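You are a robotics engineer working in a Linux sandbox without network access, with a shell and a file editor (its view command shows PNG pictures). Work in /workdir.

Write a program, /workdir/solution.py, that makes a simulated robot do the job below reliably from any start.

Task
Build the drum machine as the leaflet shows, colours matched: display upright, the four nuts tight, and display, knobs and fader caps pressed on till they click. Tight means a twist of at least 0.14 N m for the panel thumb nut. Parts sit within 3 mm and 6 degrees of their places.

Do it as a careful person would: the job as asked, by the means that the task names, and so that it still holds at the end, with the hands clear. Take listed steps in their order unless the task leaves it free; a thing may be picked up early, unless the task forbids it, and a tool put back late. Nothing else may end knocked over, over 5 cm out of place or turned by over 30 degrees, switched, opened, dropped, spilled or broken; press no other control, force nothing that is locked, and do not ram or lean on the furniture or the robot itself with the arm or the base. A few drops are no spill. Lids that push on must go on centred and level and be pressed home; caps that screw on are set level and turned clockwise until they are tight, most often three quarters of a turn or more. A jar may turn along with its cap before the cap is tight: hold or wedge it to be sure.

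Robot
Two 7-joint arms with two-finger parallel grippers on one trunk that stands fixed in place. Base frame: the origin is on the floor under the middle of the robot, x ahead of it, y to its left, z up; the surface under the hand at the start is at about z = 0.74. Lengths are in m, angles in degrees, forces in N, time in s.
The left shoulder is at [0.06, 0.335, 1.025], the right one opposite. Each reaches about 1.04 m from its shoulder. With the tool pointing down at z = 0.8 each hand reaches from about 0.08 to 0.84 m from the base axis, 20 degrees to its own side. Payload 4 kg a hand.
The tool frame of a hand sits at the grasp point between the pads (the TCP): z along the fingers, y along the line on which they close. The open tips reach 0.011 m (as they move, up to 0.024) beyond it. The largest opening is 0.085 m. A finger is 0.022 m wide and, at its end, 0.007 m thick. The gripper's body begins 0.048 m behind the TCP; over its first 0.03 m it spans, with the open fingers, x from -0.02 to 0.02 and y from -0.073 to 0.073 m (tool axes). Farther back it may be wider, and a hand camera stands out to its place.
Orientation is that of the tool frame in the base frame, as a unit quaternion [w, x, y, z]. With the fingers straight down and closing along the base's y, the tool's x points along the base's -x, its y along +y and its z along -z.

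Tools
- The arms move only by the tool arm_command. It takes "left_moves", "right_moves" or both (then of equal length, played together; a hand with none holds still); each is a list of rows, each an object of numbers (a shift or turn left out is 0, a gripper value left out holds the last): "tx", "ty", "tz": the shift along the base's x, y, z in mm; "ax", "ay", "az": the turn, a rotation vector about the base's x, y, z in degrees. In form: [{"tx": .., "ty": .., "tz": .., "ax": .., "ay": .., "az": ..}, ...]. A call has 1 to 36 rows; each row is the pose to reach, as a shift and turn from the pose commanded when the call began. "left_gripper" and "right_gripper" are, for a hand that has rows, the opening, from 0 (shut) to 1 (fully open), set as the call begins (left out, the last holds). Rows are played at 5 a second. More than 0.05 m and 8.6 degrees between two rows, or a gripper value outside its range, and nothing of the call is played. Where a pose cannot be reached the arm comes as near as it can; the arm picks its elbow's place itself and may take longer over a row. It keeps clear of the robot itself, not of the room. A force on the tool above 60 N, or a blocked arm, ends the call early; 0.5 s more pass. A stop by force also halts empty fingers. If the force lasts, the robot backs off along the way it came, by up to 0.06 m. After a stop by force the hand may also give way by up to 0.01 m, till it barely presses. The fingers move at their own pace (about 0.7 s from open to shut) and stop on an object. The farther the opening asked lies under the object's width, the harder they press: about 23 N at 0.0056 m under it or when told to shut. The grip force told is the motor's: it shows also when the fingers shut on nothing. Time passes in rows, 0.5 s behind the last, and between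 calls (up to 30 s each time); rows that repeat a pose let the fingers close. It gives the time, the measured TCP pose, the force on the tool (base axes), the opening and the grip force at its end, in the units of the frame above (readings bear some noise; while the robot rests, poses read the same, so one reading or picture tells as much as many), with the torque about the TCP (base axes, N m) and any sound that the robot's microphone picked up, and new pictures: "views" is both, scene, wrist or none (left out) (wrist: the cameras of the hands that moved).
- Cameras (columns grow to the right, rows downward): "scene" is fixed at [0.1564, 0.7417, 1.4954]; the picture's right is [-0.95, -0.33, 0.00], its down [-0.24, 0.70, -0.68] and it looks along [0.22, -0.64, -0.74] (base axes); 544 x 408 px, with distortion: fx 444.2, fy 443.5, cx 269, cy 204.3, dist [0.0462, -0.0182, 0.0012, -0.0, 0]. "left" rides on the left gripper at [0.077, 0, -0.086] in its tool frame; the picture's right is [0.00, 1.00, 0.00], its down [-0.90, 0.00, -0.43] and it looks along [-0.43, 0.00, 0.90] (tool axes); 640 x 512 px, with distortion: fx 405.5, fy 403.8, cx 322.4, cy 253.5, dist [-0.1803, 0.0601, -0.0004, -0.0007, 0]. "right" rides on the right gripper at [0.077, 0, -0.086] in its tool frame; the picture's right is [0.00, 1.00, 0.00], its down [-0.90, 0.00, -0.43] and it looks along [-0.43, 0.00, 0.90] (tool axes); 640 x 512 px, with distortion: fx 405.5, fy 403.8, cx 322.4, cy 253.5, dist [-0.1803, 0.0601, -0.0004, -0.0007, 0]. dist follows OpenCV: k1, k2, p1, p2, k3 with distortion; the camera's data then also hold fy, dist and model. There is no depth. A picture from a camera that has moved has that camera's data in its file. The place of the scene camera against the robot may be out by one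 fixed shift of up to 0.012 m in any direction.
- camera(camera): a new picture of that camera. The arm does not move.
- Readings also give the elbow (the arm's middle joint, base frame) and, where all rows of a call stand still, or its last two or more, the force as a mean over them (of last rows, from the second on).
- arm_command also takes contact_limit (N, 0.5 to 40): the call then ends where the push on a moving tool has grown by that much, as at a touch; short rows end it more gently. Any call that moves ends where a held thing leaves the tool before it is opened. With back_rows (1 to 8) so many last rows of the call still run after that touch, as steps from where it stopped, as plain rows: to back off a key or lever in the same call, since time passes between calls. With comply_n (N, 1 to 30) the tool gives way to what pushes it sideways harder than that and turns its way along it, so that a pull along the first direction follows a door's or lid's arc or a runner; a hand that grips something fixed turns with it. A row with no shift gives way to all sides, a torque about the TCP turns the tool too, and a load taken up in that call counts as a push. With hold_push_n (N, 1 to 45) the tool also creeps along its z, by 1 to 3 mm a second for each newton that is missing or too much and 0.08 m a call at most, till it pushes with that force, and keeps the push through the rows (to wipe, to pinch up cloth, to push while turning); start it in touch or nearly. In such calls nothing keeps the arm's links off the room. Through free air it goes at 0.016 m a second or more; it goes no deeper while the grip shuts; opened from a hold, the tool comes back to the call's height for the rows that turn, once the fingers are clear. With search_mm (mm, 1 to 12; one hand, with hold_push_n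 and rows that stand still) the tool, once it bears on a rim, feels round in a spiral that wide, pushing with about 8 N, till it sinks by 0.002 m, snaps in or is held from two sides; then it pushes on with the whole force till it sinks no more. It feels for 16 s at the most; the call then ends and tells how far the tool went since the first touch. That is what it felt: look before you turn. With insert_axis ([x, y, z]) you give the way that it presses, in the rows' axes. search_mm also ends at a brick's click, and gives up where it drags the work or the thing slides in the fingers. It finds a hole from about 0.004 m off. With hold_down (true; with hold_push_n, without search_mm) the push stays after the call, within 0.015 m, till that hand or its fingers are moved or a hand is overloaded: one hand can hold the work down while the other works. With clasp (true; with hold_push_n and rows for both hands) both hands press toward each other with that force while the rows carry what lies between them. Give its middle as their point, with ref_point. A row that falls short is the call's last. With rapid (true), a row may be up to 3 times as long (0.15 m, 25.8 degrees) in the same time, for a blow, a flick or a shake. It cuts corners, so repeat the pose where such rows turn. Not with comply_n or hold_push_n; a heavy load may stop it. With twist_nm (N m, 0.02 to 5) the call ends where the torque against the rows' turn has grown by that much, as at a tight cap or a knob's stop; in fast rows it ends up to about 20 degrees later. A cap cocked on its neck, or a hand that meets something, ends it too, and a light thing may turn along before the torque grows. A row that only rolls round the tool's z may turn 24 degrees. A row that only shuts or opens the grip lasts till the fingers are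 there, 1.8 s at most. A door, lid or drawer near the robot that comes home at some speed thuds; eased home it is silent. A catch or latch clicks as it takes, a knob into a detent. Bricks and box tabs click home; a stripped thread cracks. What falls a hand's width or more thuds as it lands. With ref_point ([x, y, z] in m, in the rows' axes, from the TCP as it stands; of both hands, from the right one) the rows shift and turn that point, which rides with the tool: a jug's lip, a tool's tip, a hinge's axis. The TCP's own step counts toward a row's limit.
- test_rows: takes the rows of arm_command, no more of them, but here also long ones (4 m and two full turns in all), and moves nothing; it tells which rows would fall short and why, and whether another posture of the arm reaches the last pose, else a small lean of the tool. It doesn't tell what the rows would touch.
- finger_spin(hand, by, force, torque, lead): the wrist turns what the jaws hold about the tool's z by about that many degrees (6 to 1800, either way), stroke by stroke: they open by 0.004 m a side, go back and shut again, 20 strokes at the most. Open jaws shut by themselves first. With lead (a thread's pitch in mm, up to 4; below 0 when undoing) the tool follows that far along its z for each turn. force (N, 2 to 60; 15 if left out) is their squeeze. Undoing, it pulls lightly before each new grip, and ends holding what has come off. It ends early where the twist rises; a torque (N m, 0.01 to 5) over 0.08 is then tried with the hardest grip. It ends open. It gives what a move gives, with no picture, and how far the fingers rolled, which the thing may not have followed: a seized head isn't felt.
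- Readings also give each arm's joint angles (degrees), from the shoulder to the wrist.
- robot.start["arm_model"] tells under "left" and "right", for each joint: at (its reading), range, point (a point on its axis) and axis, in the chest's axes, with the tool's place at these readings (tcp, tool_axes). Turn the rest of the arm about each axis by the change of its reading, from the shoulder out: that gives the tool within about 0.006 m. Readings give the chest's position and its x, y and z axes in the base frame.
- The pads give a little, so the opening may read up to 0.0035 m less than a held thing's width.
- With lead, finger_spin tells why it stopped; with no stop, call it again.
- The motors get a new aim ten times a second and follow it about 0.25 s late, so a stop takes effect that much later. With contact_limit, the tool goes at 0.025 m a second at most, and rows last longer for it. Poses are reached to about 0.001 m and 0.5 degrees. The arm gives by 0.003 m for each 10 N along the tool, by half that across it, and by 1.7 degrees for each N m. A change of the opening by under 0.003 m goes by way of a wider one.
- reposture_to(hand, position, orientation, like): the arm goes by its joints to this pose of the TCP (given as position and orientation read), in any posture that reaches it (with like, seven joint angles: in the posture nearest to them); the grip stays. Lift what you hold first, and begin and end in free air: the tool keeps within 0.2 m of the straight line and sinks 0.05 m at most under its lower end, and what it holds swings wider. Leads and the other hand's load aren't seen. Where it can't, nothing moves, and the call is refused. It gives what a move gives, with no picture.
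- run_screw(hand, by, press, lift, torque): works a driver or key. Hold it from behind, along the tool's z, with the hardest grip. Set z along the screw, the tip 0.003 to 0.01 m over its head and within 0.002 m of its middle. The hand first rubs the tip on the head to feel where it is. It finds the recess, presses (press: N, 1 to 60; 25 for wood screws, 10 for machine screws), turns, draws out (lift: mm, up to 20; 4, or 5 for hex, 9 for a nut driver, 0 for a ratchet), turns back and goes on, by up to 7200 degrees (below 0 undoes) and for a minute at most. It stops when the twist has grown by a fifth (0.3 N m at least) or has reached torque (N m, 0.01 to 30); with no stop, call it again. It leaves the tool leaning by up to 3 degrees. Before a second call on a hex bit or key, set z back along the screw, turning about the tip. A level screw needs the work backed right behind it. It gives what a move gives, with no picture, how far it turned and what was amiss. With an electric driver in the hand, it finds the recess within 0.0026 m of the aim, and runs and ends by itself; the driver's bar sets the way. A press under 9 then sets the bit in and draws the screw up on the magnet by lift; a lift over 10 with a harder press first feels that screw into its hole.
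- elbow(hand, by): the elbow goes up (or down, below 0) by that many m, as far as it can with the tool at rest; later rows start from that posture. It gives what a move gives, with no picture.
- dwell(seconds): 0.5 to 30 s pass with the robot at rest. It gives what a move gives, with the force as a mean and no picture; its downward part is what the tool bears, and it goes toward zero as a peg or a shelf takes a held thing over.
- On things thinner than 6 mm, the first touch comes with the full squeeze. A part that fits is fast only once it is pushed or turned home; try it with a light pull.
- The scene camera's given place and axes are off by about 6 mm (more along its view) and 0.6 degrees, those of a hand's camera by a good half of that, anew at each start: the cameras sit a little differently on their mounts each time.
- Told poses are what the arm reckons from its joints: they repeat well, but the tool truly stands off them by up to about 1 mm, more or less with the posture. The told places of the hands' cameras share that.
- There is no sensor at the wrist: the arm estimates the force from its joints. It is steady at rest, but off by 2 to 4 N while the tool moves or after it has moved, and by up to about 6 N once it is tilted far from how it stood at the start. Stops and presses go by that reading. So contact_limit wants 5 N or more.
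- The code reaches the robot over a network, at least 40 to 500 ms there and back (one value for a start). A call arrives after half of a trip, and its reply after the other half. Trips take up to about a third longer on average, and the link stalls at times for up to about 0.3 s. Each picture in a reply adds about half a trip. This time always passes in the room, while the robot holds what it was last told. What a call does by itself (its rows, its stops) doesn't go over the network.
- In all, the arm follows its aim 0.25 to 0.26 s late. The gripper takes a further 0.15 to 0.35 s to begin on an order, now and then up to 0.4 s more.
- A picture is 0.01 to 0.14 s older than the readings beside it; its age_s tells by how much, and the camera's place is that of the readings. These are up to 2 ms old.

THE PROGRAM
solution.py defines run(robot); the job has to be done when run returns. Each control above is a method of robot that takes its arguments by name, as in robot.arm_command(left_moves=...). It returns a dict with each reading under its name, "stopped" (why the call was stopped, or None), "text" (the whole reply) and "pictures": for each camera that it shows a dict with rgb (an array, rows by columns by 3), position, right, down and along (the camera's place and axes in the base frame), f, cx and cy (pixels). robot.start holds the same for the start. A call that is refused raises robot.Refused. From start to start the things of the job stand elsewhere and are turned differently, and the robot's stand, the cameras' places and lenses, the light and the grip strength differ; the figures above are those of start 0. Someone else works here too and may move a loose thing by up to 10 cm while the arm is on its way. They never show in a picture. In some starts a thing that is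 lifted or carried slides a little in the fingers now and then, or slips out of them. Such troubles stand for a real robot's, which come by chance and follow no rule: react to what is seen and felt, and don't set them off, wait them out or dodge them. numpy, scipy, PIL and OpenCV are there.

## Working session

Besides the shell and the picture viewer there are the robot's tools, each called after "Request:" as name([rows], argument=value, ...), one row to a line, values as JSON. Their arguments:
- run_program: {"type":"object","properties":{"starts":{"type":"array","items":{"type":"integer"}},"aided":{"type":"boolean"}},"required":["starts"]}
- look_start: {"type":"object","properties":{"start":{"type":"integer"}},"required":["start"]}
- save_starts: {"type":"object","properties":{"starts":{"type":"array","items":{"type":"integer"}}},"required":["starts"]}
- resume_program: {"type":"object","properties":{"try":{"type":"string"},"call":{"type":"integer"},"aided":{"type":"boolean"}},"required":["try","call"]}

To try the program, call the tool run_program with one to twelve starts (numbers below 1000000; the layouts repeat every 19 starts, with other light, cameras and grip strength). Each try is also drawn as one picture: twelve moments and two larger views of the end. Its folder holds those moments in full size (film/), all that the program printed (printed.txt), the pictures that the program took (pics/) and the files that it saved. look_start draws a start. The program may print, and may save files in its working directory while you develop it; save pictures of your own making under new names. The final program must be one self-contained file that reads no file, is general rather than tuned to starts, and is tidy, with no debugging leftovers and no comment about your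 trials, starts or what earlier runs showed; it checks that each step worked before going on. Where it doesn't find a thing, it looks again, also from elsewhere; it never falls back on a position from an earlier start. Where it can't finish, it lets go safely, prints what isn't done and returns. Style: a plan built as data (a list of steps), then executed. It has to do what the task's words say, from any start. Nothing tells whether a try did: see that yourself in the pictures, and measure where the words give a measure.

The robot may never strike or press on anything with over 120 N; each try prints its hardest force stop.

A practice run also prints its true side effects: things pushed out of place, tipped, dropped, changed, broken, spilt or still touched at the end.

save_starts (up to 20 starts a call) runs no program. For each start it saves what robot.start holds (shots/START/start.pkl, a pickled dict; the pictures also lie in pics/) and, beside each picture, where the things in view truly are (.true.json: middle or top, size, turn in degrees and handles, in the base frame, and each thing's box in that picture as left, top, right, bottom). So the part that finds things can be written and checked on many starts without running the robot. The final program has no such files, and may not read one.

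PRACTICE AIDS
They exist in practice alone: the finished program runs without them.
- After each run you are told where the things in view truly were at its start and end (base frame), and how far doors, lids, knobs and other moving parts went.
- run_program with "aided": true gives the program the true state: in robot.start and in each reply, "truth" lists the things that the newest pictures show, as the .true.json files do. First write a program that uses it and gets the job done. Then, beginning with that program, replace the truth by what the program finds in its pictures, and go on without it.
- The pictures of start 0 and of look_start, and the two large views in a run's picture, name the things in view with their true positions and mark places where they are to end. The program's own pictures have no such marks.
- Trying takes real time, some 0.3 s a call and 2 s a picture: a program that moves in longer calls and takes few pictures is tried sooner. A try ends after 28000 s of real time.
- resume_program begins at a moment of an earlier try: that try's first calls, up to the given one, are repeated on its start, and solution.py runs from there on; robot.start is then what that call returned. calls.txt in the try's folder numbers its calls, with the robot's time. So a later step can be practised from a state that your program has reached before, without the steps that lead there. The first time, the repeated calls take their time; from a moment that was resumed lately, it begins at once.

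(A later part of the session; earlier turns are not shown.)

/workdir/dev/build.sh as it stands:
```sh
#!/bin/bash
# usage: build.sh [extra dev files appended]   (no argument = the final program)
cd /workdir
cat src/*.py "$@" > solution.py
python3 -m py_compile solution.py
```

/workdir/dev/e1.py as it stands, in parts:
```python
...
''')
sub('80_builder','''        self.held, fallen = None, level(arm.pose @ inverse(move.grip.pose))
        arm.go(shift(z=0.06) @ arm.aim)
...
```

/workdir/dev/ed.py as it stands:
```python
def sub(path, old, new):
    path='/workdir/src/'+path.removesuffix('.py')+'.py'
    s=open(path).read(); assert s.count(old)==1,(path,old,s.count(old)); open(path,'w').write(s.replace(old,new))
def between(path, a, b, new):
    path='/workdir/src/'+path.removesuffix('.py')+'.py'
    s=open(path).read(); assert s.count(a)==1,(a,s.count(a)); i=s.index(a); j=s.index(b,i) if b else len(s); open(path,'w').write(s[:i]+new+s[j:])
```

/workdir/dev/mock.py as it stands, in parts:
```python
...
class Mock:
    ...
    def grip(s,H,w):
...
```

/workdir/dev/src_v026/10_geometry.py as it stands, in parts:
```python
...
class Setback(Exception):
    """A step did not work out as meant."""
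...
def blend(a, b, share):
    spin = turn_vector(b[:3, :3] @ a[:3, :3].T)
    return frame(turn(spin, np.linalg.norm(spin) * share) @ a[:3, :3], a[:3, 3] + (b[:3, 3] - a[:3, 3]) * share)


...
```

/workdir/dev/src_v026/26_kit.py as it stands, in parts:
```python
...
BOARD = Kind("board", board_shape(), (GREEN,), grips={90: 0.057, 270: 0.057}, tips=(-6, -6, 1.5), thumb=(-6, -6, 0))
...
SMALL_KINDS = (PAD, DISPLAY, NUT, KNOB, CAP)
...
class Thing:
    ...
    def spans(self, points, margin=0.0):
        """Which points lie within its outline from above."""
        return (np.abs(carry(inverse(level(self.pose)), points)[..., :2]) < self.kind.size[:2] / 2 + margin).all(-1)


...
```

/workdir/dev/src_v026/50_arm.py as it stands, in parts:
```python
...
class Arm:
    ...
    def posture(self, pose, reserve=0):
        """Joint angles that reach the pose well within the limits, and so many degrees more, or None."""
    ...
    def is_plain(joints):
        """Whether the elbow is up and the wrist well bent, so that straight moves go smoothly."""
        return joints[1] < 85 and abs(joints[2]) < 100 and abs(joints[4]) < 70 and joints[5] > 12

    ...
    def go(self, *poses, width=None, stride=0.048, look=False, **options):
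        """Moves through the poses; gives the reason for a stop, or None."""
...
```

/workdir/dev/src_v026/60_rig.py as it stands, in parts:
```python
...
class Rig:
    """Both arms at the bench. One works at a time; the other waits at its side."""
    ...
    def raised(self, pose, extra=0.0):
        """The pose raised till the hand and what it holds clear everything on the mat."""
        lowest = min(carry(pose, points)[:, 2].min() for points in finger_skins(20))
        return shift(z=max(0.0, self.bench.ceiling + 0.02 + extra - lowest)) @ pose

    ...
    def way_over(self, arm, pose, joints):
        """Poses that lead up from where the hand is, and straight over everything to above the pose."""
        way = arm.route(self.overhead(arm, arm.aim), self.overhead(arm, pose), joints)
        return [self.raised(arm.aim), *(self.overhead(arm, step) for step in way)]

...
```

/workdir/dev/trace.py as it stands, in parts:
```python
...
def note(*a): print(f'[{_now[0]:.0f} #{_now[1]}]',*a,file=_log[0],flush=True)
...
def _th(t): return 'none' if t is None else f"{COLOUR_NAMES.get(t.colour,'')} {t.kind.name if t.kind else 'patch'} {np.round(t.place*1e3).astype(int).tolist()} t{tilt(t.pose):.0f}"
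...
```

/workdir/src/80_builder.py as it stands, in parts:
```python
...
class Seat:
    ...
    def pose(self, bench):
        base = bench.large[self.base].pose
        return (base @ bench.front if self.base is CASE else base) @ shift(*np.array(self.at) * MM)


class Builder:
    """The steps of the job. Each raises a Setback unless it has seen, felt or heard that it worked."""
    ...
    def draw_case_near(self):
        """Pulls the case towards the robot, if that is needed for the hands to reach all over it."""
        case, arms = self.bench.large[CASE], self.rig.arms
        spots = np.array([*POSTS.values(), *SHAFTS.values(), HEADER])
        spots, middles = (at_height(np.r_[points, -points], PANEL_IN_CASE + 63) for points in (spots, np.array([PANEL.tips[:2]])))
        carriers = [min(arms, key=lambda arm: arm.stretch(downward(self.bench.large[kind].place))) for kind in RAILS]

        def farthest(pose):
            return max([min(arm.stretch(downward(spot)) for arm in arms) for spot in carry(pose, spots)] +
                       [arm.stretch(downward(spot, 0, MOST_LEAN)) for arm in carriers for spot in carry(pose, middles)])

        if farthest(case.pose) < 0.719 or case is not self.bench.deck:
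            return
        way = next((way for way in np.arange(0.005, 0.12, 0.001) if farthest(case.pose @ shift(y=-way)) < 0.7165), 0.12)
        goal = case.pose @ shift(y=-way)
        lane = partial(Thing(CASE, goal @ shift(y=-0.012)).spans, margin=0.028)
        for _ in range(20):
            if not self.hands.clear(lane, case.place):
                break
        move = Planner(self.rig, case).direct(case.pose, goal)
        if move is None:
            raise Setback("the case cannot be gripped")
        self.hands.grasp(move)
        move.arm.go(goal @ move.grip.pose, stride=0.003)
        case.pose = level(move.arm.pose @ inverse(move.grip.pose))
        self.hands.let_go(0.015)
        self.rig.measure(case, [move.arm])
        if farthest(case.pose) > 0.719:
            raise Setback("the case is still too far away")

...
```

```bash
cd /workdir/runs; grep -v -E "hunt|seen" 030_start86/log.txt | cut -c1-190 | sed -n 5,110p; echo; grep -E "DEV DROP|measure|SETBACK|lowered|plan .*(board|panel)" 030_start77/log.txt | cut -c1-150 | head -90
```

```text
[81 #17]   cam [0.0, -3.1, 5.3, 0.1, 0.2, -0.1]
[81 #17] STEP calibrate the left camera
[110 #23]   cam [0.9, -0.8, -3.6, 0.3, 0.3, 0.2]
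[110 #23] STEP spot the small parts
[110 #23]   case [679.4, -10.3, 748.7] hd-90.0 t0.0 stock 19: k19@462,175 k17@481,-100 k17@430,-151 k16@484,-265 r35@522,179 r31@578,356 r25@445,178 r20@471,-350 o36@533,116 o33@475,274 y34@
[110 #23] STEP make the case ready
[136 #29]   removal blue knob [538, -25, 758] t0: [520.0, -218.0, 749.2] hd-30.0 t0.0
[148 #31]     reposture left  [299.2, 580.9, 1030.3] F [-0.6, -0.4, 0.2] w 0.0852 []
[156 #32]     confirm s0.69 [0.2, 1.9, -0.0] hd-2.0 t0.0
[161 #34]     grasped w0.0172
[172 #39]   removal orange pad [533, 114, 759] t0: [540.0, 246.0, 749.2] hd30.0 t0.0
[188 #41]     confirm s0.82 [0.6, -0.0, 0.0] hd-0.1 t0.0
[193 #43]     grasped w0.026
[203 #48]   removal yellow knob [521, -151, 758] t0: [488.0, -50.0, 749.2] hd30.0 t0.0
[208 #49]     confirm s0.76 [0.3, -0.2, -0.0] hd-2.2 t0.0
[212 #51]     grasped w0.0172
[227 #57]     confirm>deck s0.65 [0.6, 0.2, -0.3] hd-0.1 t0.0
[232 #59]     grasped w0.0028
[252 #65]     measure>deck s0.79 [-0.1, -0.5, -0.9] hd0.0 t0.0
[252 #65] !! SETBACK the case is still too far away
[256 #66]     confirm>deck s0.72 [-0.2, -0.0, -0.1] hd0.1 t0.0
[261 #68]     grasped w0.0032
[278 #74]     measure>deck s0.81 [0.7, -0.6, 0.2] hd-0.1 t0.0
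[282 #75]   lettering True
[282 #75] STEP fit the board
[282 #75]   plan  board [700, 279, 776] t0: left seat cost0.4 w0.057/0.065 lean0
[293 #78]     measure>deck s0.80 [-0.0, 0.1, -0.0] hd-0.0 t0.0
[298 #79]     confirm>deck s0.80 [-0.0, 0.1, 0.1] hd0.0 t0.1
[304 #81]     grasped w0.0568
[307 #83] DEV DROP board 0.25 [685.3, 207.3, 815.6] hd-90.0 t0.0
[309 #84] !! SETBACK dev drop
[336 #92]     reposture left  [299.8, 580.2, 1030.1] F [-0.6, -0.3, 2.0] w 0.0852 []
[374 #100]     measure>deck s0.78 [0.4, 0.0, 0.3] hd-0.0 t0.3
[374 #100]   plan  board [685, 210, 785] t10: left seat cost0.4 w0.057/0.065 lean10
[385 #103]     measure>deck s0.67 [0.3, 0.1, -0.0] hd0.0 t0.0
[391 #104]     confirm>deck s0.80 [0.1, 0.0, -0.0] hd0.0 t0.1
[397 #106]     grasped w0.0568
[400 #108] DEV DROP board 0.45 [673.5, 149.9, 834.1] hd-90.0 t0.0
[402 #109] !! SETBACK dev drop
[462 #124]     measure>deck s0.78 [-0.1, -0.2, 0.3] hd-0.1 t0.1
[462 #124]   plan  board [673, 153, 792] t11: left seat cost0.3 w0.057/0.065 lean11
[474 #127]     measure>deck s0.80 [0.1, 0.1, -0.1] hd0.0 t0.0
[480 #128]     confirm>deck s0.78 [0.4, 0.0, 0.2] hd0.0 t0.0
[486 #130]     grasped w0.0568
[489 #132] DEV DROP board 0.65 [661.9, 92.4, 838.6] hd-90.0 t0.0
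[491 #133] !! SETBACK dev drop
[550 #148]     measure>deck s0.76 [0.2, -0.3, 0.5] hd-0.0 t0.2
[550 #148]     measure>deck s0.79 [-0.2, -0.3, -0.3] hd0.0 t0.0
[550 #148]   plan  board [659, 90, 796] t9: left seat cost0.1 w0.057/0.065 lean9
[560 #151]     measure>deck s0.74 [0.0, 0.2, 0.3] hd0.0 t0.0
[567 #152]     confirm>deck s0.77 [0.1, 0.2, 0.3] hd0.0 t0.1
[572 #154]     grasped w0.0568
[575 #156] DEV DROP board 0.85 [650.0, 35.1, 847.8] hd-89.9 t0.0
[577 #157] !! SETBACK dev drop
[604 #165]     reposture left  [299.2, 580.3, 1029.7] F [0.1, -0.6, -1.0] w 0.0852 []
[634 #172]     measure>deck s0.72 [-1.6, 0.2, 0.6] hd0.3 t0.3
[634 #172]     measure>deck s0.80 [-1.7, 0.5, -0.2] hd0.2 t0.0
[634 #172] !! SETBACK the case cannot be gripped
[634 #172] !! SETBACK the case cannot be gripped
[634 #172] !! SETBACK the case cannot be gripped
[634 #172] !! SETBACK the case cannot be gripped
[634 #172] !! SETBACK the case cannot be gripped
[634 #172] !! SETBACK the case cannot be gripped
[634 #172] FAILED STEP fit the board
[644 #174]     reposture right  [299.7, -581.4, 1029.7] F [-1.4, -0.4, -1.1] w 0.0852 []
[644 #174] END cpu 29

[113 #24]   plan  board [499, 231, 776] t0: left seat cost0.3 w0.057/0.065 lean0
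[123 #27]     measure>deck s0.76 [0.9, -0.3, -0.7] hd0.1 t0.0
[139 #33] DEV DROP board 0.15 [496.1, 187.6, 815.6] hd-90.0 t0.0
[141 #34] !! SETBACK dev drop
[198 #49]     measure>deck s0.76 [1.9, 0.7, -0.1] hd0.1 t0.1
[198 #49]   plan  board [497, 188, 783] t3: right seat cost0.6 w0.057/0.065 lean3
[207 #52]     measure>deck s0.74 [2.3, 0.8, 0.2] hd0.1 t0.0
[220 #57] DEV DROP board 0.35 [492.4, 129.1, 822.1] hd-89.9 t0.0
[222 #58] !! SETBACK dev drop
[274 #72]     measure>deck s0.80 [0.2, -0.4, 0.1] hd-0.1 t0.1
[274 #72]   plan  board [490, 133, 787] t9: left seat cost0.2 w0.057/0.065 lean9
[283 #75]     measure>deck s0.63 [-1.3, -1.1, -0.2] hd0.0 t0.0
[297 #80] DEV DROP board 0.55 [488.2, 71.6, 832.4] hd-89.9 t0.0
[298 #81] !! SETBACK dev drop
[348 #95]     measure>deck s0.77 [1.8, 0.5, -0.3] hd-0.0 t0.0
[348 #95]     measure>deck s0.71 [1.5, 0.8, -0.6] hd0.1 t0.0
[348 #95]   plan  board [489, 74, 799] t14: right seat cost0.1 w0.057/0.065 lean14
[357 #98]     measure>deck s0.77 [-0.3, 0.1, 0.8] hd-0.1 t0.0
[371 #103] DEV DROP board 0.75 [484.9, 12.6, 853.3] hd-89.9 t0.0
[372 #104] !! SETBACK dev drop
[424 #118]     measure>deck s0.75 [-1.5, -0.3, 1.7] hd-0.2 t2.6
[424 #118]     measure>deck s0.79 [-1.4, -0.9, -0.6] hd0.0 t0.0
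[424 #118]   plan  board [483, 13, 800] t5: left seat cost0.1 w0.057/0.065 lean5
[435 #121]     measure>deck s0.77 [0.3, -0.2, -0.0] hd-0.0 t0.0
[449 #126] DEV DROP board 0.95 [480.0, -44.5, 844.6] hd-89.9 t0.0
[450 #127] !! SETBACK dev drop
[501 #142]     measure>deck s0.69 [0.6, -0.5, 0.4] hd-0.0 t0.5
[501 #142]     measure>deck s0.81 [1.3, 0.9, 0.2] hd-0.0 t0.0
[501 #142]   plan  board [480, -48, 788] t9: right seat cost0.3 w0.057/0.065 lean9
[511 #145]     measure>deck s0.80 [0.0, 0.0, 0.0] hd0.0 t0.0
[528 #152]     lowered True [0.2, 0.3, 1.4] hd0.0 t0.2 F[-0.6, 1.1, 3.0]
[542 #157]     measure>deck s0.74 [-0.5, 0.4, 1.1] hd0.1 t0.2
[542 #157]     measure>deck s0.75 [-0.2, -0.0, 0.1] hd-0.0 t0.0
[567 #165]     lowered True [-0.2, -0.6, 0.7] hd0.0 t0.1 F[0.0, 0.2, 4.4]
[592 #175]     lowered True [-0.0, -0.1, 0.4] hd-0.0 t0.1 F[-1.1, -0.4, 2.6]
[653 #197]     lowered True [-0.1, 0.0, 0.6] hd-0.2 t0.2 F[-1.0, 0.0, 1.7]
[725 #221]     lowered True [-0.6, -0.4, 0.5] hd0.3 t0.4 F[-1.3, 0.0, 0.9]
[751 #231]     lowered True [-0.2, -0.2, 1.2] hd0.0 t0.0 F[0.5, 0.7, 3.0]
[778 #241]     lowered True [-1.0, -0.0, 1.4] hd-0.1 t0.2 F[1.2, -0.4, 1.8]
[845 #263] !! SETBACK what the hand held has slipped out
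[916 #282]     lowered True [0.1, 0.0, 2.0] hd-0.2 t0.7 F[-0.6, -1.1, 1.8]
[919 #284]   plan  panel [497, -350, 777] t0: right seat cost0.9 w0.016/0.024 lean0
[941 #289]     measure>deck s0.78 [1.5, 0.9, 0.5] hd0.1 t0.0
[954 #294] DEV DROP panel 0.15 [494.6, -306.9, 816.9] hd-89.9 t0.0
[956 #295] !! SETBACK dev drop
[1006 #310]     measure>deck s0.91 [-0.0, -0.5, -0.4] hd-0.0 t0.1
[1006 #310]   plan  panel [495, -307, 778] t6: right seat cost0.3 w0.016/0.024 lean6
[1016 #313]     measure>deck s0.73 [0.8, 0.4, 0.6] hd-0.0 t0.0
[1028 #318] DEV DROP panel 0.35 [491.2, -248.9, 830.7] hd-89.9 t0.0
[1029 #319] !! SETBACK dev drop
[1082 #334]     measure>deck s0.88 [0.2, -0.6, -0.5] hd0.1 t0.2
[1082 #334]   plan  panel [491, -251, 789] t12: right seat cost0.3 w0.016/0.024 lean12
[1093 #337]     measure>deck s0.60 [2.3, 1.1, 0.2] hd-0.0 t0.0
[1106 #342] DEV DROP panel 0.55 [487.8, -190.9, 852.3] hd-89.9 t0.0
[1108 #343] !! SETBACK dev drop
[1160 #358]     measure>deck s0.88 [-0.8, -1.5, -1.3] hd-0.1 t0.1
[1160 #358]     measure>deck s0.65 [-2.6, 0.5, -0.4] hd0.8 t0.0
[1160 #358]   plan  panel [487, -192, 799] t17: right seat cost1.0 w0.016/0.024 lean17
[1185 #363]     measure>deck s0.79 [2.7, -0.5, 0.2] hd-0.8 t0.0
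[1196 #368] DEV DROP panel 0.75 [484.4, -133.0, 871.9] hd-89.9 t0.0
[1198 #369] !! SETBACK dev drop
[1246 #383]     measure>deck s0.91 [-1.3, -1.1, -0.3] hd-0.1 t0.1
[1246 #383]     measure>deck s0.76 [-1.7, -0.3, 0.2] hd0.2 t0.0
[1246 #383]   plan  panel [483, -132, 805] t1: left seat cost0.1 w0.016/0.024 lean1
[1255 #386]     measure>deck s0.78 [0.2, -0.4, -0.2] hd-0.2 t0.0
[1269 #391] DEV DROP panel 0.95 [480.4, -73.6, 848.2] hd-89.8 t0.0
[1271 #392] !! SETBACK dev drop
[1320 #406]     measure>deck s0.93 [1.8, 0.7, 2.5] hd0.3 t2.1
[1320 #406]     measure>deck s0.76 [1.3, 0.2, 0.1] hd-0.2 t0.0
[1320 #406]   plan  panel [480, -75, 806] t1: right seat cost0.0 w0.016/0.024 lean1
[1328 #409]     measure>deck s0.73 [0.0, 0.1, 0.1] hd0.1 t0.0
[1346 #416]     lowered True [0.5, -0.2, 11.7] hd0.0 t0.1 F[0.9, 0.4, 1.0]
[1359 #421]     measure>deck s0.90 [0.5, -0.2, 0.3] hd-0.1 t0.1
[1359 #421]     measure>deck s0.81 [0.1, 0.3, -0.6] hd-0.0 t0.0
```

```bash
cd /workdir/dev; cat > e2.py <<'E'
from ed import *
sub('80_builder','if farthest(case.pose) < 0.719 or case is not self.bench.deck:','if farthest(case.pose) < 0.719 or case.spans(self.bench.large[BOARD].place, 0.1):')
E
python3 e2.py
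grep -h -A6 "slipped out" ../runs/02[3-6]_*/log.txt ../runs/030*/log.txt | grep -E "left the tool|seen|plan|slipped" | cut -c1-170 | head -50; grep -h -B1 "SETBACK what the hand" ../runs/026_*/log.txt | cut -c1-250 | head -20
```

```text
[137 #32] !! SETBACK what the hand held has slipped out
[207 #51]   plan  board [591, 307, 789] t13: left seat cost0.3 w0.057/0.065 lean13
[140 #32] !! SETBACK what the hand held has slipped out
[215 #51]   plan  board [505, 73, 801] t6: left seat cost0.1 w0.057/0.065 lean6
[1508 #432] !! SETBACK what the hand held has slipped out
[1530 #439]     seen 2v at [348, -234, 758]: 1.63 e0.69 blue knob [348, -234, 757] t89 | 1.55 e0.43 blue knob [348, -234, 757] t88
[1533 #440]     seen 3v at [348, -234, 758]: 1.66 e0.68 blue knob [348, -234, 757] t89 | 1.48 e0.49 blue knob [348, -233, 758] t89
[1533 #440]   plan blue knob [348, -234, 758] t89: right stage [368.0, -78.0, 752.6] hd30.0 t0.0 cost3.6 w0.018/0.026 lean44
[488 #160] !! SETBACK what the hand held has slipped out
[510 #167]     seen 2v at [304, 318, 749]: 1.91 e0.72 yellow nut [305, 317, 748] t22 | 1.78 e0.60 yellow nut [305, 317, 748] t20
[510 #167]   plan yellow nut [305, 317, 748] t22: right stage [368.0, 106.0, 749.2] hd-120.0 t0.0 cost1.2 w0.019/0.028 lean14
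[959 #306] !! SETBACK what the hand held has slipped out
[972 #311]   plan yellow nut [396, 66, 755] t0: right seat cost0.0 w0.019/0.027 lean0
[986 #314]     seen 2v at [396, 66, 755]: 1.40 e0.44 yellow nut [396, 64, 755] t2 | 1.37 e0.42 yellow nut [396, 65, 755] t3
[986 #314]   plan yellow nut [396, 64, 755] t0: none
[1872 #574] !! SETBACK what the hand held has slipped out
[1893 #581]     seen 2v at [433, 256, 758]: 1.87 e0.71 yellow nut [433, 257, 755] t2 | 1.81 e0.64 yellow nut [433, 257, 755] t4
[1893 #581]   plan yellow nut [433, 257, 755] t0: left seat cost0.0 w0.019/0.027 lean0
[473 #134] !! SETBACK what the hand held has slipped out
[495 #141]     seen 2v at [284, -43, 749]: 2.01 e0.79 red knob [284, -42, 750] t1 | 1.61 e0.83 red knob [284, -42, 748] t179
[503 #143]     seen 2v at [404, 527, 749]: 
[522 #148]     seen 2v at [407, 447, 758]: 1.89 e0.70  display [406, 437, 757] t0 | 1.61 e0.64  display [406, 437, 757] t0
[522 #148]   plan  display [406, 437, 757] t0: left seat cost0.9 w0.022/0.030 lean0
[692 #233] !! SETBACK what the hand held has slipped out
[711 #240]     seen 2v at [354, -92, 758]: 1.78 e0.63 yellow nut [353, -92, 755] t3 | 1.74 e0.59 yellow nut [352, -92, 755] t5
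[711 #240]   plan yellow nut [353, -92, 755] t0: right seat cost0.0 w0.019/0.027 lean0
[1161 #379] !! SETBACK what the hand held has slipped out
[1191 #387]     seen 2v at [350, -2, 758]: 1.85 e0.67 yellow nut [351, -3, 755] t3 | 1.85 e0.67 yellow nut [351, -3, 755] t2
[1191 #387]   plan yellow nut [351, -3, 755] t0: right seat cost0.0 w0.019/0.027 lean0
[1202 #392]     arm_comma right  [483.0, -127.3, 849.8] F [0.6, 1.0, -0.7] w 0.0 ['stopped in row 9: the held thing left the tool']
[1202 #392] !! SETBACK what the hand held has slipped out
[1224 #399]     seen 2v at [374, -111, 758]: 1.39 e0.59 yellow nut [372, -110, 751] t2 | 1.19 e0.42 yellow knob [372, -111, 751] t164
[1224 #399]   plan yellow nut [372, -110, 753] t0: right seat cost0.0 w0.019/0.027 lean0
[303 #82] !! SETBACK what the hand held has slipped out
[372 #100]   plan  board [660, 116, 797] t8: left seat cost0.2 w0.057/0.065 lean8
[747 #233] !! SETBACK what the hand held has slipped out
[820 #252]   plan  panel [656, -102, 804] t2: none
[820 #252]   plan  panel [656, -102, 804] t2: right seat cost0.2 w0.016/0.024 lean2
[272 #87] !! SETBACK what the hand held has slipped out
[292 #94]     seen 2v at [364, 163, 758]: 1.66 e0.66 orange pad [363, 164, 759] t0 | 0.83 e0.30 orange pad [362, 163, 758] t132
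[292 #94]   plan orange pad [363, 164, 759] t0: left seat cost1.7 w0.026/0.034 lean0
[189 #51] !! SETBACK what the hand held has slipped out
[211 #58]     seen 2v at [422, 343, 758]: 1.64 e0.61 red pad [421, 348, 759] t0 | 1.06 e0.29 red pad [420, 349, 759] t11
[211 #58]   plan red pad [421, 348, 759] t0: left seat cost0.1 w0.026/0.034 lean0
[963 #291] !! SETBACK what the hand held has slipped out
[982 #298]     seen 2v at [409, 67, 758]: 1.69 e0.56 yellow nut [409, 68, 755] t3 | 1.34 e0.29 yellow nut [409, 66, 756] t170
[982 #298]   plan yellow nut [409, 68, 755] t0: right seat cost0.0 w0.019/0.027 lean0
[1161 #363] !! SETBACK what the hand held has slipped out
[845 #263] !! SETBACK what the hand held has slipped out
[879 #272]     seen 2v at [226, -247, 749]: 1.93 e0.76 red knob [228, -246, 748] t1 | 1.65 e0.51 red knob [228, -246, 748] t5
[692 #233]     arm_comma right  [407.7, 48.2, 850.5] F [-0.4, 2.1, 0.5] w 0.0 ['stopped in row 10: the held thing left the tool']
[692 #233] !! SETBACK what the hand held has slipped out
--
[1161 #379]     arm_comma left {'contact_limit': 9} [338.1, -21.3, 806.1] F [0.2, 2.7, -0.2] w 0.0 ['stopped in row 2: the held thing left the tool']
[1161 #379] !! SETBACK what the hand held has slipped out
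--
[1202 #392]     arm_comma right  [483.0, -127.3, 849.8] F [0.6, 1.0, -0.7] w 0.0 ['stopped in row 9: the held thing left the tool']
[1202 #392] !! SETBACK what the hand held has slipped out
--
[303 #82]     arm_comma left  [631.3, -4.9, 836.6] F [1.4, -0.6, -1.0] w 0.0 ['stopped in row 12: the held thing left the tool']
[303 #82] !! SETBACK what the hand held has slipped out
--
[747 #233]     arm_comma right  [636.0, -33.3, 835.8] F [-1.3, 1.6, 3.0] w 0.0 ['stopped in row 10: the held thing left the tool']
[747 #233] !! SETBACK what the hand held has slipped out
--
[272 #87]     arm_comma left {'contact_limit': 9} [366.2, 157.8, 810.6] F [0.6, 0.4, 0.3] w 0.0 ['stopped in row 2: the held thing left the tool']
[272 #87] !! SETBACK what the hand held has slipped out
--
[189 #51]     arm_comma left  [509.2, 185.1, 837.0] F [-0.8, -0.3, 0.2] w 0.0 ['stopped in row 11: the held thing left the tool']
[189 #51] !! SETBACK what the hand held has slipped out
```

```bash
cd /workdir; diff -r dev/src_v026 src; cat > dev/dropper2.py <<'E'


# ---- dev: lets go of small parts on the way, to practise the recovery
_travel,_rng=Rig.travel,np.random.default_rng()
_owner=[None]
_binit=Builder.__init__
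def _keep(s,robot): _binit(s,robot); _owner[0]=s
Builder.__init__=_keep
_last=[0]
def _lossy(self,arm,pose,**options):
    move=_owner[0].hands.held; joints=arm.posture(pose)
    if move and move.lifted and move.thing.kind in SMALL_KINDS and joints is not None and arm.is_plain(arm.joints) and arm.is_plain(joints) and arm.width>0.004 and _rng.random()<(0.5 if not _last[0] else 0.2):
        _last[0]=1
        path=arm.path([*self.way_over(arm,pose,joints),self.raised(pose),blend(self.raised(pose),pose,0.6),pose,pose,pose],0.048)
        k=int(_rng.integers(0,len(path)-3))
        if k: arm.move(*path[:k])
        note('DEV DROP',_th(move.thing),'seat' if move.seating else 'stage',f'{k}/{len(path)}',np.round(arm.pose[:3,3]*1e3).astype(int).tolist())
        try: arm.go(*path[k:k+4],width=move.grip.span+0.008)
        except Setback: pass
        raise Setback('dev drop')
    if move and move.lifted: _last[0]=0
    return _travel(self,arm,pose,**options)
Rig.travel=_lossy
E
dev/build.sh dev/trace.py dev/dropper2.py
```

```text
diff -r dev/src_v026/40_bench.py src/40_bench.py
104,109c104,106
<     def find_large(self, kind, views):
<         """Finds case, board or panel by colour and size, and by its edges how it lies."""
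<         thing, rise = self.large.get(kind), 0.015 * (kind is CASE)
<         z = thing.pose[2, 3] if thing else self.mat.pose[2, 3] + 0.015 - rise
<         points, votes = self.overview(views, z + rise)
<         share = votes[..., kind.colours].sum(-1) / votes.sum(-1) * (self.on_table(points, 0.005) & self.mat.spans(points, 0.1))
---
>     def guesses(self, kind, views, heights):
>         """Poses at these heights in which a large thing may lie, going by its colour and size."""
>         rise = 0.015 * (kind is CASE)
111c108,119
<         starts = (pose @ frame(turn(Z, yaw), (x, y, -rise)) for pose in footprints(kind, points, share) for x, y, yaw in nudges)
---
>         for z in heights:
>             points, votes = self.overview(views, z + rise)
>             share = votes[..., kind.colours].sum(-1) / votes.sum(-1) * (self.on_table(points, 0.005) & self.mat.spans(points, 0.1))
>             yield from (pose @ frame(turn(Z, yaw), (x, y, -rise)) for pose in footprints(kind, points, share) for x, y, yaw in nudges)
> 
>     def find_large(self, kind, views):
>         """Finds case, board or panel by its edges. A loose board or panel may lie on its rails or on top of the machine."""
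>         thing, ground = self.large.get(kind), self.mat.pose[2, 3]
>         if thing in self.assembly:
>             heights, stiffness, cover = [thing.pose[2, 3]], FLAT if kind is CASE else FREE, self.near(thing)
>         else:
>             heights, stiffness, cover = [ground] if kind is CASE else ground + np.array([0.015, 0.03, 0.045]), FREE, ()
113c121
<         for pose in itertools.chain([thing.pose] if thing else [], starts):
---
>         for pose in itertools.chain([thing.pose] if thing else [], self.guesses(kind, views, heights)):
115c123
<             fit = track([view], kind.shape, pose, WIDE_FIT[1:], FLAT if kind is CASE else FREE, self.near(thing) if thing else ())
---
>             fit = track([view], kind.shape, pose, WIDE_FIT[1:], stiffness, cover)
121,123c129,132
<         if thing is None:
<             self.large[kind] = Thing(kind, best)
<             self.rests.update({kind: Thing(RAILS[kind], level(best))} if kind in RAILS else {})
---
>         if thing is None and kind is CASE:
>             self.large[kind] = Thing(kind, shift(z=ground - best[2, 3]) @ level(best))
>         elif thing is None:
>             self.large[kind], self.rests[kind] = Thing(kind, best), Thing(RAILS[kind], level(best))
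diff -r dev/src_v026/80_builder.py src/80_builder.py
101c101
<         self.held, fallen = None, level(arm.pose @ inverse(move.grip.pose))
---
>         self.held, fallen = None, arm.pose @ inverse(move.grip.pose)
107c107
<             thing.pose = frame(fallen[:3, :3], np.r_[fallen[:2, 3], self.bench.rests[thing.kind].pose[2, 3]])
---
>             self.rig.survey()
204c204
<         if farthest(case.pose) < 0.719 or case is not self.bench.deck:
---
>         if farthest(case.pose) < 0.719 or case.spans(self.bench.large[BOARD].place, 0.1):
```

Request:
run_program(starts=[78,80,82,88])

```text
start 78: the program ran to its end; ended at 2394 s after 777 calls; force stops 0; side effects: none; picture: runs/031_start78/film.png
truly, at the start (base frame, m): drum machine case middle [0.595, 0.098, 0.769], turned -89.0 degrees; drum circuit board middle [0.611, 0.388, 0.776], turned -89.0 degrees; red drum pad middle [0.493, 0.313, 0.759], turned 89.0 degrees; orange drum pad middle [0.455, 0.364, 0.759], turned -102.0 degrees; yellow drum pad middle [0.457, 0.527, 0.758], turned 116.0 degrees; red drum pad middle [0.42, 0.254, 0.759], turned -166.0 degrees; orange drum pad middle [0.389, 0.373, 0.759], turned 95.0 degrees; yellow drum pad middle [0.341, 0.475, 0.75], turned -160.0 degrees; drum machine panel middle [0.615, -0.192, 0.777], turned -89.0 degrees; tempo display middle [0.341, 0.069, 0.749], turned 167.0 degrees; panel thumb nut middle [0.365, 0.329, 0.749], turned 87.0 degrees; panel thumb nut middle [0.326, -0.163, 0.746], turned 177.0 degrees; panel thumb nut middle [0.353, 0.027, 0.746], turned 3.0 degrees; panel thumb nut middle [0.34, 0.184, 0.746], turned -12.0 degrees; red encoder knob middle [0.463, 0.107, 0.758], turned 44.0 degrees; yellow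 encoder knob middle [0.486, -0.218, 0.758], turned -88.0 degrees
truly, at the end (base frame, m): drum machine case middle [0.595, 0.098, 0.769], turned -90.0 degrees; drum circuit board middle [0.595, 0.098, 0.776], turned -90.0 degrees; red drum pad middle [0.588, 0.17, 0.774], turned 90.0 degrees; orange drum pad middle [0.588, 0.126, 0.774], turned -180.0 degrees; yellow drum pad middle [0.544, 0.082, 0.774], turned 90.0 degrees; red drum pad middle [0.544, 0.17, 0.774], turned 0.0 degrees; orange drum pad middle [0.544, 0.126, 0.774], turned 90.0 degrees; yellow drum pad middle [0.589, 0.082, 0.774], turned 90.0 degrees; drum machine panel middle [0.595, 0.098, 0.791], turned -90.0 degrees; tempo display middle [0.641, 0.029, 0.773], turned -90.0 degrees; panel thumb nut middle [0.667, -0.013, 0.784], turned -101.0 degrees; panel thumb nut middle [0.523, -0.014, 0.784], turned 150.0 degrees; panel thumb nut middle [0.522, 0.21, 0.784], turned 18.0 degrees; panel thumb nut middle [0.666, 0.211, 0.784], turned -49.0 degrees; red encoder knob middle [0.64, 0.172, 0.788], turned 77.0 degrees; yellow encoder knob middle [0.641, 0.138, 0.788], turned 115.0 degrees
fit the rear red pad: dev drop
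fit the rear red pad: dev drop
fit the rear red pad: dev drop
fit the rear red pad: dev drop
fit the rear red pad: the pad does not go into its place
fit the rear red pad: dev drop
fit the rear yellow pad: dev drop
fit the rear yellow pad: dev drop
fit the front red pad: dev drop
fit the front yellow pad: dev drop
fit the rear left nut: dev drop
fit the front left nut: dev drop
fit the front left nut: dev drop
fit the front left nut: the nut does not go into its place
fit the rear right nut: dev drop
fit the yellow knob: what the hand held has slipped out
fit the blue knob: dev drop
fit the middle fader cap: dev drop
The drum machine is built.
time 2393.8

start 80: the program ran to its end; ended at 3998 s after 1190 calls; force stops 0; side effects: none; picture: runs/031_start80/film.png
truly, at the start (base frame, m): drum machine case middle [0.53, 0.14, 0.769], turned -90.0 degrees; drum circuit board middle [0.55, 0.43, 0.776], turned -90.0 degrees; red drum pad middle [0.305, 0.497, 0.757], turned 75.0 degrees; orange drum pad middle [0.418, 0.424, 0.759], turned -165.0 degrees; yellow drum pad middle [0.285, 0.207, 0.75], turned 100.0 degrees; red drum pad middle [0.41, 0.348, 0.759], turned 31.0 degrees; orange drum pad middle [0.387, 0.54, 0.759], turned -172.0 degrees; yellow drum pad middle [0.318, 0.094, 0.759], turned 139.0 degrees; drum machine panel middle [0.547, -0.15, 0.777], turned -90.0 degrees; tempo display middle [0.287, 0.155, 0.749], turned 98.0 degrees; panel thumb nut middle [0.361, 0.28, 0.755], turned 140.0 degrees; panel thumb nut middle [0.28, 0.355, 0.746], turned 53.0 degrees; panel thumb nut middle [0.323, -0.195, 0.755], turned 44.0 degrees; panel thumb nut middle [0.416, 0.006, 0.755], turned -118.0 degrees; red encoder knob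 middle [0.335, 0.003, 0.758], turned -65.0 degrees; yellow encoder knob middle [0.345, -0.068, 0.758], turned -26.0 degrees
truly, at the end (base frame, m): drum machine case middle [0.53, 0.14, 0.769], turned -90.0 degrees; drum circuit board middle [0.53, 0.139, 0.776], turned -90.0 degrees; red drum pad middle [0.524, 0.211, 0.774], turned 89.0 degrees; orange drum pad middle [0.481, 0.167, 0.774], turned -180.0 degrees; yellow drum pad middle [0.48, 0.123, 0.774], turned 90.0 degrees; red drum pad middle [0.371, 0.043, 0.764], turned 150.0 degrees; orange drum pad middle [0.524, 0.167, 0.774], turned 90.0 degrees; yellow drum pad middle [0.525, 0.123, 0.774], turned 180.0 degrees; drum machine panel middle [0.53, 0.139, 0.791], turned -90.0 degrees; tempo display middle [0.576, 0.07, 0.772], turned -90.0 degrees; panel thumb nut middle [0.602, 0.027, 0.784], turned 158.0 degrees; panel thumb nut middle [0.458, 0.252, 0.784], turned 75.0 degrees; panel thumb nut middle [0.602, 0.251, 0.784], turned 79.0 degrees; panel thumb nut middle [0.458, 0.028, 0.784], turned -137.0 degrees; red encoder knob middle [0.577, 0.213, 0.788], turned -19.0 degrees; yellow encoder knob middle [0.576, 0.179, 0.788], turned -12.0 degrees
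fit the rear red pad: dev drop
fit the rear red pad: dev drop
fit the rear red pad: dev drop
fit the rear red pad: dev drop
fit the rear red pad: dev drop
fit the rear red pad: dev drop
fit the front red pad: dev drop
fit the front red pad: dev drop
fit the front red pad: the pad is not where it was
fit the front red pad: dev drop
fit the front red pad: dev drop
fit the front red pad: dev drop
fit the front red pad: dev drop
fit the front red pad: dev drop
fit the front red pad: dev drop
fit the front red pad: dev drop
FAILED STEP fit the front red pad
fit the front yellow pad: dev drop
fit the rear left nut: dev drop
fit the front left nut: dev drop
fit the front left nut: what the hand held has slipped out
fit the front right nut: dev drop
fit the front right nut: dev drop
fit the blue knob: dev drop
fit the blue knob: no knob of that colour is in sight
fit the blue knob: no knob of that colour is in sight
fit the blue knob: no knob of that colour is in sight
fit the blue knob: no knob of that colour is in sight
fit the blue knob: no knob of that colour is in sight
fit the blue knob: no knob of that colour is in sight
fit the blue knob: no knob of that colour is in sight
fit the blue knob: no knob of that colour is in sight
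fit the blue knob: no knob of that colour is in sight
FAILED STEP fit the blue knob
fit the left fader cap: dev drop
fit the middle fader cap: dev drop
fit the middle fader cap: dev drop
fit the right fader cap: dev drop
fit the right fader cap: no fader cap of that colour is in sight
fit the right fader cap: no fader cap of that colour is in sight
fit the right fader cap: no fader cap of that colour is in sight
fit the right fader cap: no fader cap of that colour is in sight
fit the right fader cap: no fader cap of that colour is in sight
fit the right fader cap: no fader cap of that colour is in sight
fit the right fader cap: no fader cap of that colour is in sight
fit the right fader cap: no fader cap of that colour is in sight
fit the right fader cap: no fader cap of that colour is in sight
FAILED STEP fit the right fader cap
The drum machine is built.
time 3998.2

start 82: the program ran to its end; ended at 4039 s after 1149 calls; force stops 0; side effects: none; picture: runs/031_start82/film.png
truly, at the start (base frame, m): drum machine case middle [0.48, -0.01, 0.769], turned -90.0 degrees; drum circuit board middle [0.5, 0.28, 0.776], turned -90.0 degrees; red drum pad middle [0.281, 0.136, 0.759], turned -74.0 degrees; orange drum pad middle [0.234, 0.273, 0.75], turned -94.0 degrees; yellow drum pad middle [0.302, 0.4, 0.759], turned 173.0 degrees; red drum pad middle [0.31, 0.197, 0.759], turned -87.0 degrees; orange drum pad middle [0.25, 0.404, 0.755], turned -82.0 degrees; yellow drum pad middle [0.258, 0.02, 0.757], turned -56.0 degrees; drum machine panel middle [0.497, -0.3, 0.777], turned -90.0 degrees; tempo display middle [0.366, 0.194, 0.758], turned -150.0 degrees; panel thumb nut middle [0.252, 0.332, 0.749], turned 89.0 degrees; panel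 thumb nut middle [0.22, -0.327, 0.746], turned 36.0 degrees; panel thumb nut middle [0.37, -0.054, 0.755], turned -94.0 degrees; panel thumb nut middle [0.245, -0.07, 0.746], turned 143.0 degrees; red encoder knob middle [0.268, -0.212, 0.758], turned 145.0 degrees; yellow encoder knob middle [0.311, -0.27, 0.758], turned 57.0 degrees
truly, at the end (base frame, m): drum machine case middle [0.481, -0.01, 0.769], turned -91.0 degrees; drum circuit board middle [0.481, -0.01, 0.776], turned -91.0 degrees; red drum pad middle [0.431, 0.063, 0.774], turned -91.0 degrees; orange drum pad middle [0.431, 0.019, 0.774], turned -91.0 degrees; yellow drum pad middle [0.431, -0.025, 0.774], turned 89.0 degrees; red drum pad middle [0.475, 0.062, 0.774], turned -91.0 degrees; orange drum pad middle [0.475, 0.018, 0.774], turned 180.0 degrees; yellow drum pad middle [0.475, -0.026, 0.774], turned 89.0 degrees; drum machine panel middle [0.481, -0.01, 0.791], turned -91.0 degrees; tempo display middle [0.526, -0.08, 0.772], turned -91.0 degrees; panel thumb nut middle [0.552, -0.122, 0.784], turned -176.0 degrees; panel thumb nut middle [0.41, 0.103, 0.784], turned 41.0 degrees; panel thumb nut middle [0.408, -0.121, 0.784], turned -120.0 degrees; panel thumb nut middle [0.554, 0.102, 0.784], turned 95.0 degrees; red encoder knob middle [0.528, 0.063, 0.788], turned -157.0 degrees; yellow encoder knob middle [0.527, 0.029, 0.788], turned 43.0 degrees
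fit the rear orange pad: dev drop
fit the rear orange pad: dev drop
fit the rear orange pad: dev drop
fit the rear orange pad: dev drop
fit the rear yellow pad: dev drop
fit the front orange pad: dev drop
fit the front orange pad: no pad of that colour is in sight
fit the front orange pad: no pad of that colour is in sight
fit the front orange pad: no pad of that colour is in sight
fit the front orange pad: no pad of that colour is in sight
fit the front orange pad: no pad of that colour is in sight
fit the front orange pad: no pad of that colour is in sight
fit the front orange pad: no pad of that colour is in sight
fit the front orange pad: no pad of that colour is in sight
fit the front orange pad: no pad of that colour is in sight
FAILED STEP fit the front orange pad
fit the front yellow pad: dev drop
fit the front yellow pad: dev drop
fit the display: dev drop
fit the display: no display of that colour is in sight
fit the display: no display of that colour is in sight
fit the display: no display of that colour is in sight
fit the display: no display of that colour is in sight
fit the rear left nut: dev drop
fit the front left nut: dev drop
fit the front right nut: dev drop
fit the rear right nut: dev drop
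fit the yellow knob: dev drop
fit the green knob: dev drop
fit the green knob: dev drop
fit the left fader cap: dev drop
fit the right fader cap: no fader cap of that colour is in sight
fit the right fader cap: no fader cap of that colour is in sight
fit the right fader cap: no fader cap of that colour is in sight
fit the right fader cap: no fader cap of that colour is in sight
fit the right fader cap: no fader cap of that colour is in sight
fit the right fader cap: no fader cap of that colour is in sight
fit the right fader cap: no fader cap of that colour is in sight
fit the right fader cap: no fader cap of that colour is in sight
fit the right fader cap: no fader cap of that colour is in sight
fit the right fader cap: no fader cap of that colour is in sight
FAILED STEP fit the right fader cap
The drum machine is built.
time 4039.4

start 88: the program ran to its end; ended at 3460 s after 922 calls; force stops 0; side effects: none; picture: runs/031_start88/film.png
truly, at the start (base frame, m): drum machine case middle [0.642, 0.155, 0.769], turned -89.0 degrees; drum circuit board middle [0.656, 0.445, 0.776], turned -89.0 degrees; red drum pad middle [0.495, 0.544, 0.759], turned -69.0 degrees; orange drum pad middle [0.442, 0.201, 0.759], turned -143.0 degrees; yellow drum pad middle [0.41, 0.5, 0.756], turned -6.0 degrees; red drum pad middle [0.437, 0.399, 0.759], turned -55.0 degrees; orange drum pad middle [0.41, 0.566, 0.757], turned -56.0 degrees; yellow drum pad middle [0.534, 0.492, 0.759], turned 98.0 degrees; drum machine panel middle [0.665, -0.135, 0.777], turned -89.0 degrees; tempo display middle [0.394, 0.102, 0.749], turned -85.0 degrees; panel thumb nut middle [0.443, -0.07, 0.755], turned -67.0 degrees; panel thumb nut middle [0.38, -0.011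, 0.746], turned 145.0 degrees; panel thumb nut middle [0.454, 0.077, 0.755], turned -154.0 degrees; panel thumb nut middle [0.389, 0.253, 0.746], turned 81.0 degrees; red encoder knob middle [0.438, -0.216, 0.758], turned 149.0 degrees; yellow encoder knob middle [0.52, 0.038, 0.758], turned -115.0 degrees
truly, at the end (base frame, m): drum machine case middle [0.623, 0.156, 0.769], turned -90.0 degrees; drum circuit board middle [0.624, 0.156, 0.776], turned -90.0 degrees; red drum pad middle [0.617, 0.228, 0.774], turned -90.0 degrees; orange drum pad middle [0.618, 0.185, 0.774], turned -180.0 degrees; yellow drum pad middle [0.574, 0.14, 0.774], turned -90.0 degrees; red drum pad middle [0.573, 0.228, 0.774], turned -90.0 degrees; orange drum pad middle [0.573, 0.184, 0.774], turned -179.0 degrees; yellow drum pad middle [0.618, 0.14, 0.774], turned 0.0 degrees; drum machine panel middle [0.623, 0.156, 0.791], turned -90.0 degrees; tempo display middle [0.67, 0.088, 0.772], turned -90.0 degrees; panel thumb nut middle [0.552, 0.044, 0.784], turned -63.0 degrees; panel thumb nut middle [0.551, 0.268, 0.784], turned 154.0 degrees; panel thumb nut middle [0.695, 0.269, 0.784], turned -157.0 degrees; panel thumb nut middle [0.476, 0.085, 0.758], turned 143.0 degrees; red encoder knob middle [0.669, 0.231, 0.788], turned 179.0 degrees; yellow encoder knob middle [0.669, 0.197, 0.788], turned -72.0 degrees
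make the case ready: dev drop
fit the rear red pad: dev drop
fit the panel: dev drop
fit the rear left nut: dev drop
fit the rear left nut: dev drop
fit the front left nut: dev drop
fit the front left nut: dev drop
fit the front right nut: dev drop
fit the front right nut: the grip did not take
fit the rear right nut: no nut of that colour is in sight
fit the rear right nut: no nut of that colour is in sight
fit the rear right nut: no nut of that colour is in sight
fit the rear right nut: no nut of that colour is in sight
fit the rear right nut: no nut of that colour is in sight
fit the rear right nut: no nut of that colour is in sight
fit the rear right nut: no nut of that colour is in sight
fit the rear right nut: no nut of that colour is in sight
fit the rear right nut: no nut of that colour is in sight
fit the rear right nut: no nut of that colour is in sight
FAILED STEP fit the rear right nut
fit the yellow knob: dev drop
fit the green knob: dev drop
fit the green knob: no knob of that colour is in sight
fit the green knob: no knob of that colour is in sight
fit the green knob: no knob of that colour is in sight
fit the green knob: no knob of that colour is in sight
fit the green knob: no knob of that colour is in sight
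fit the green knob: no knob of that colour is in sight
fit the green knob: no knob of that colour is in sight
fit the green knob: no knob of that colour is in sight
fit the green knob: no knob of that colour is in sight
FAILED STEP fit the green knob
fit the blue knob: the knob does not go into its place
The drum machine is built.
time 3460.0
```

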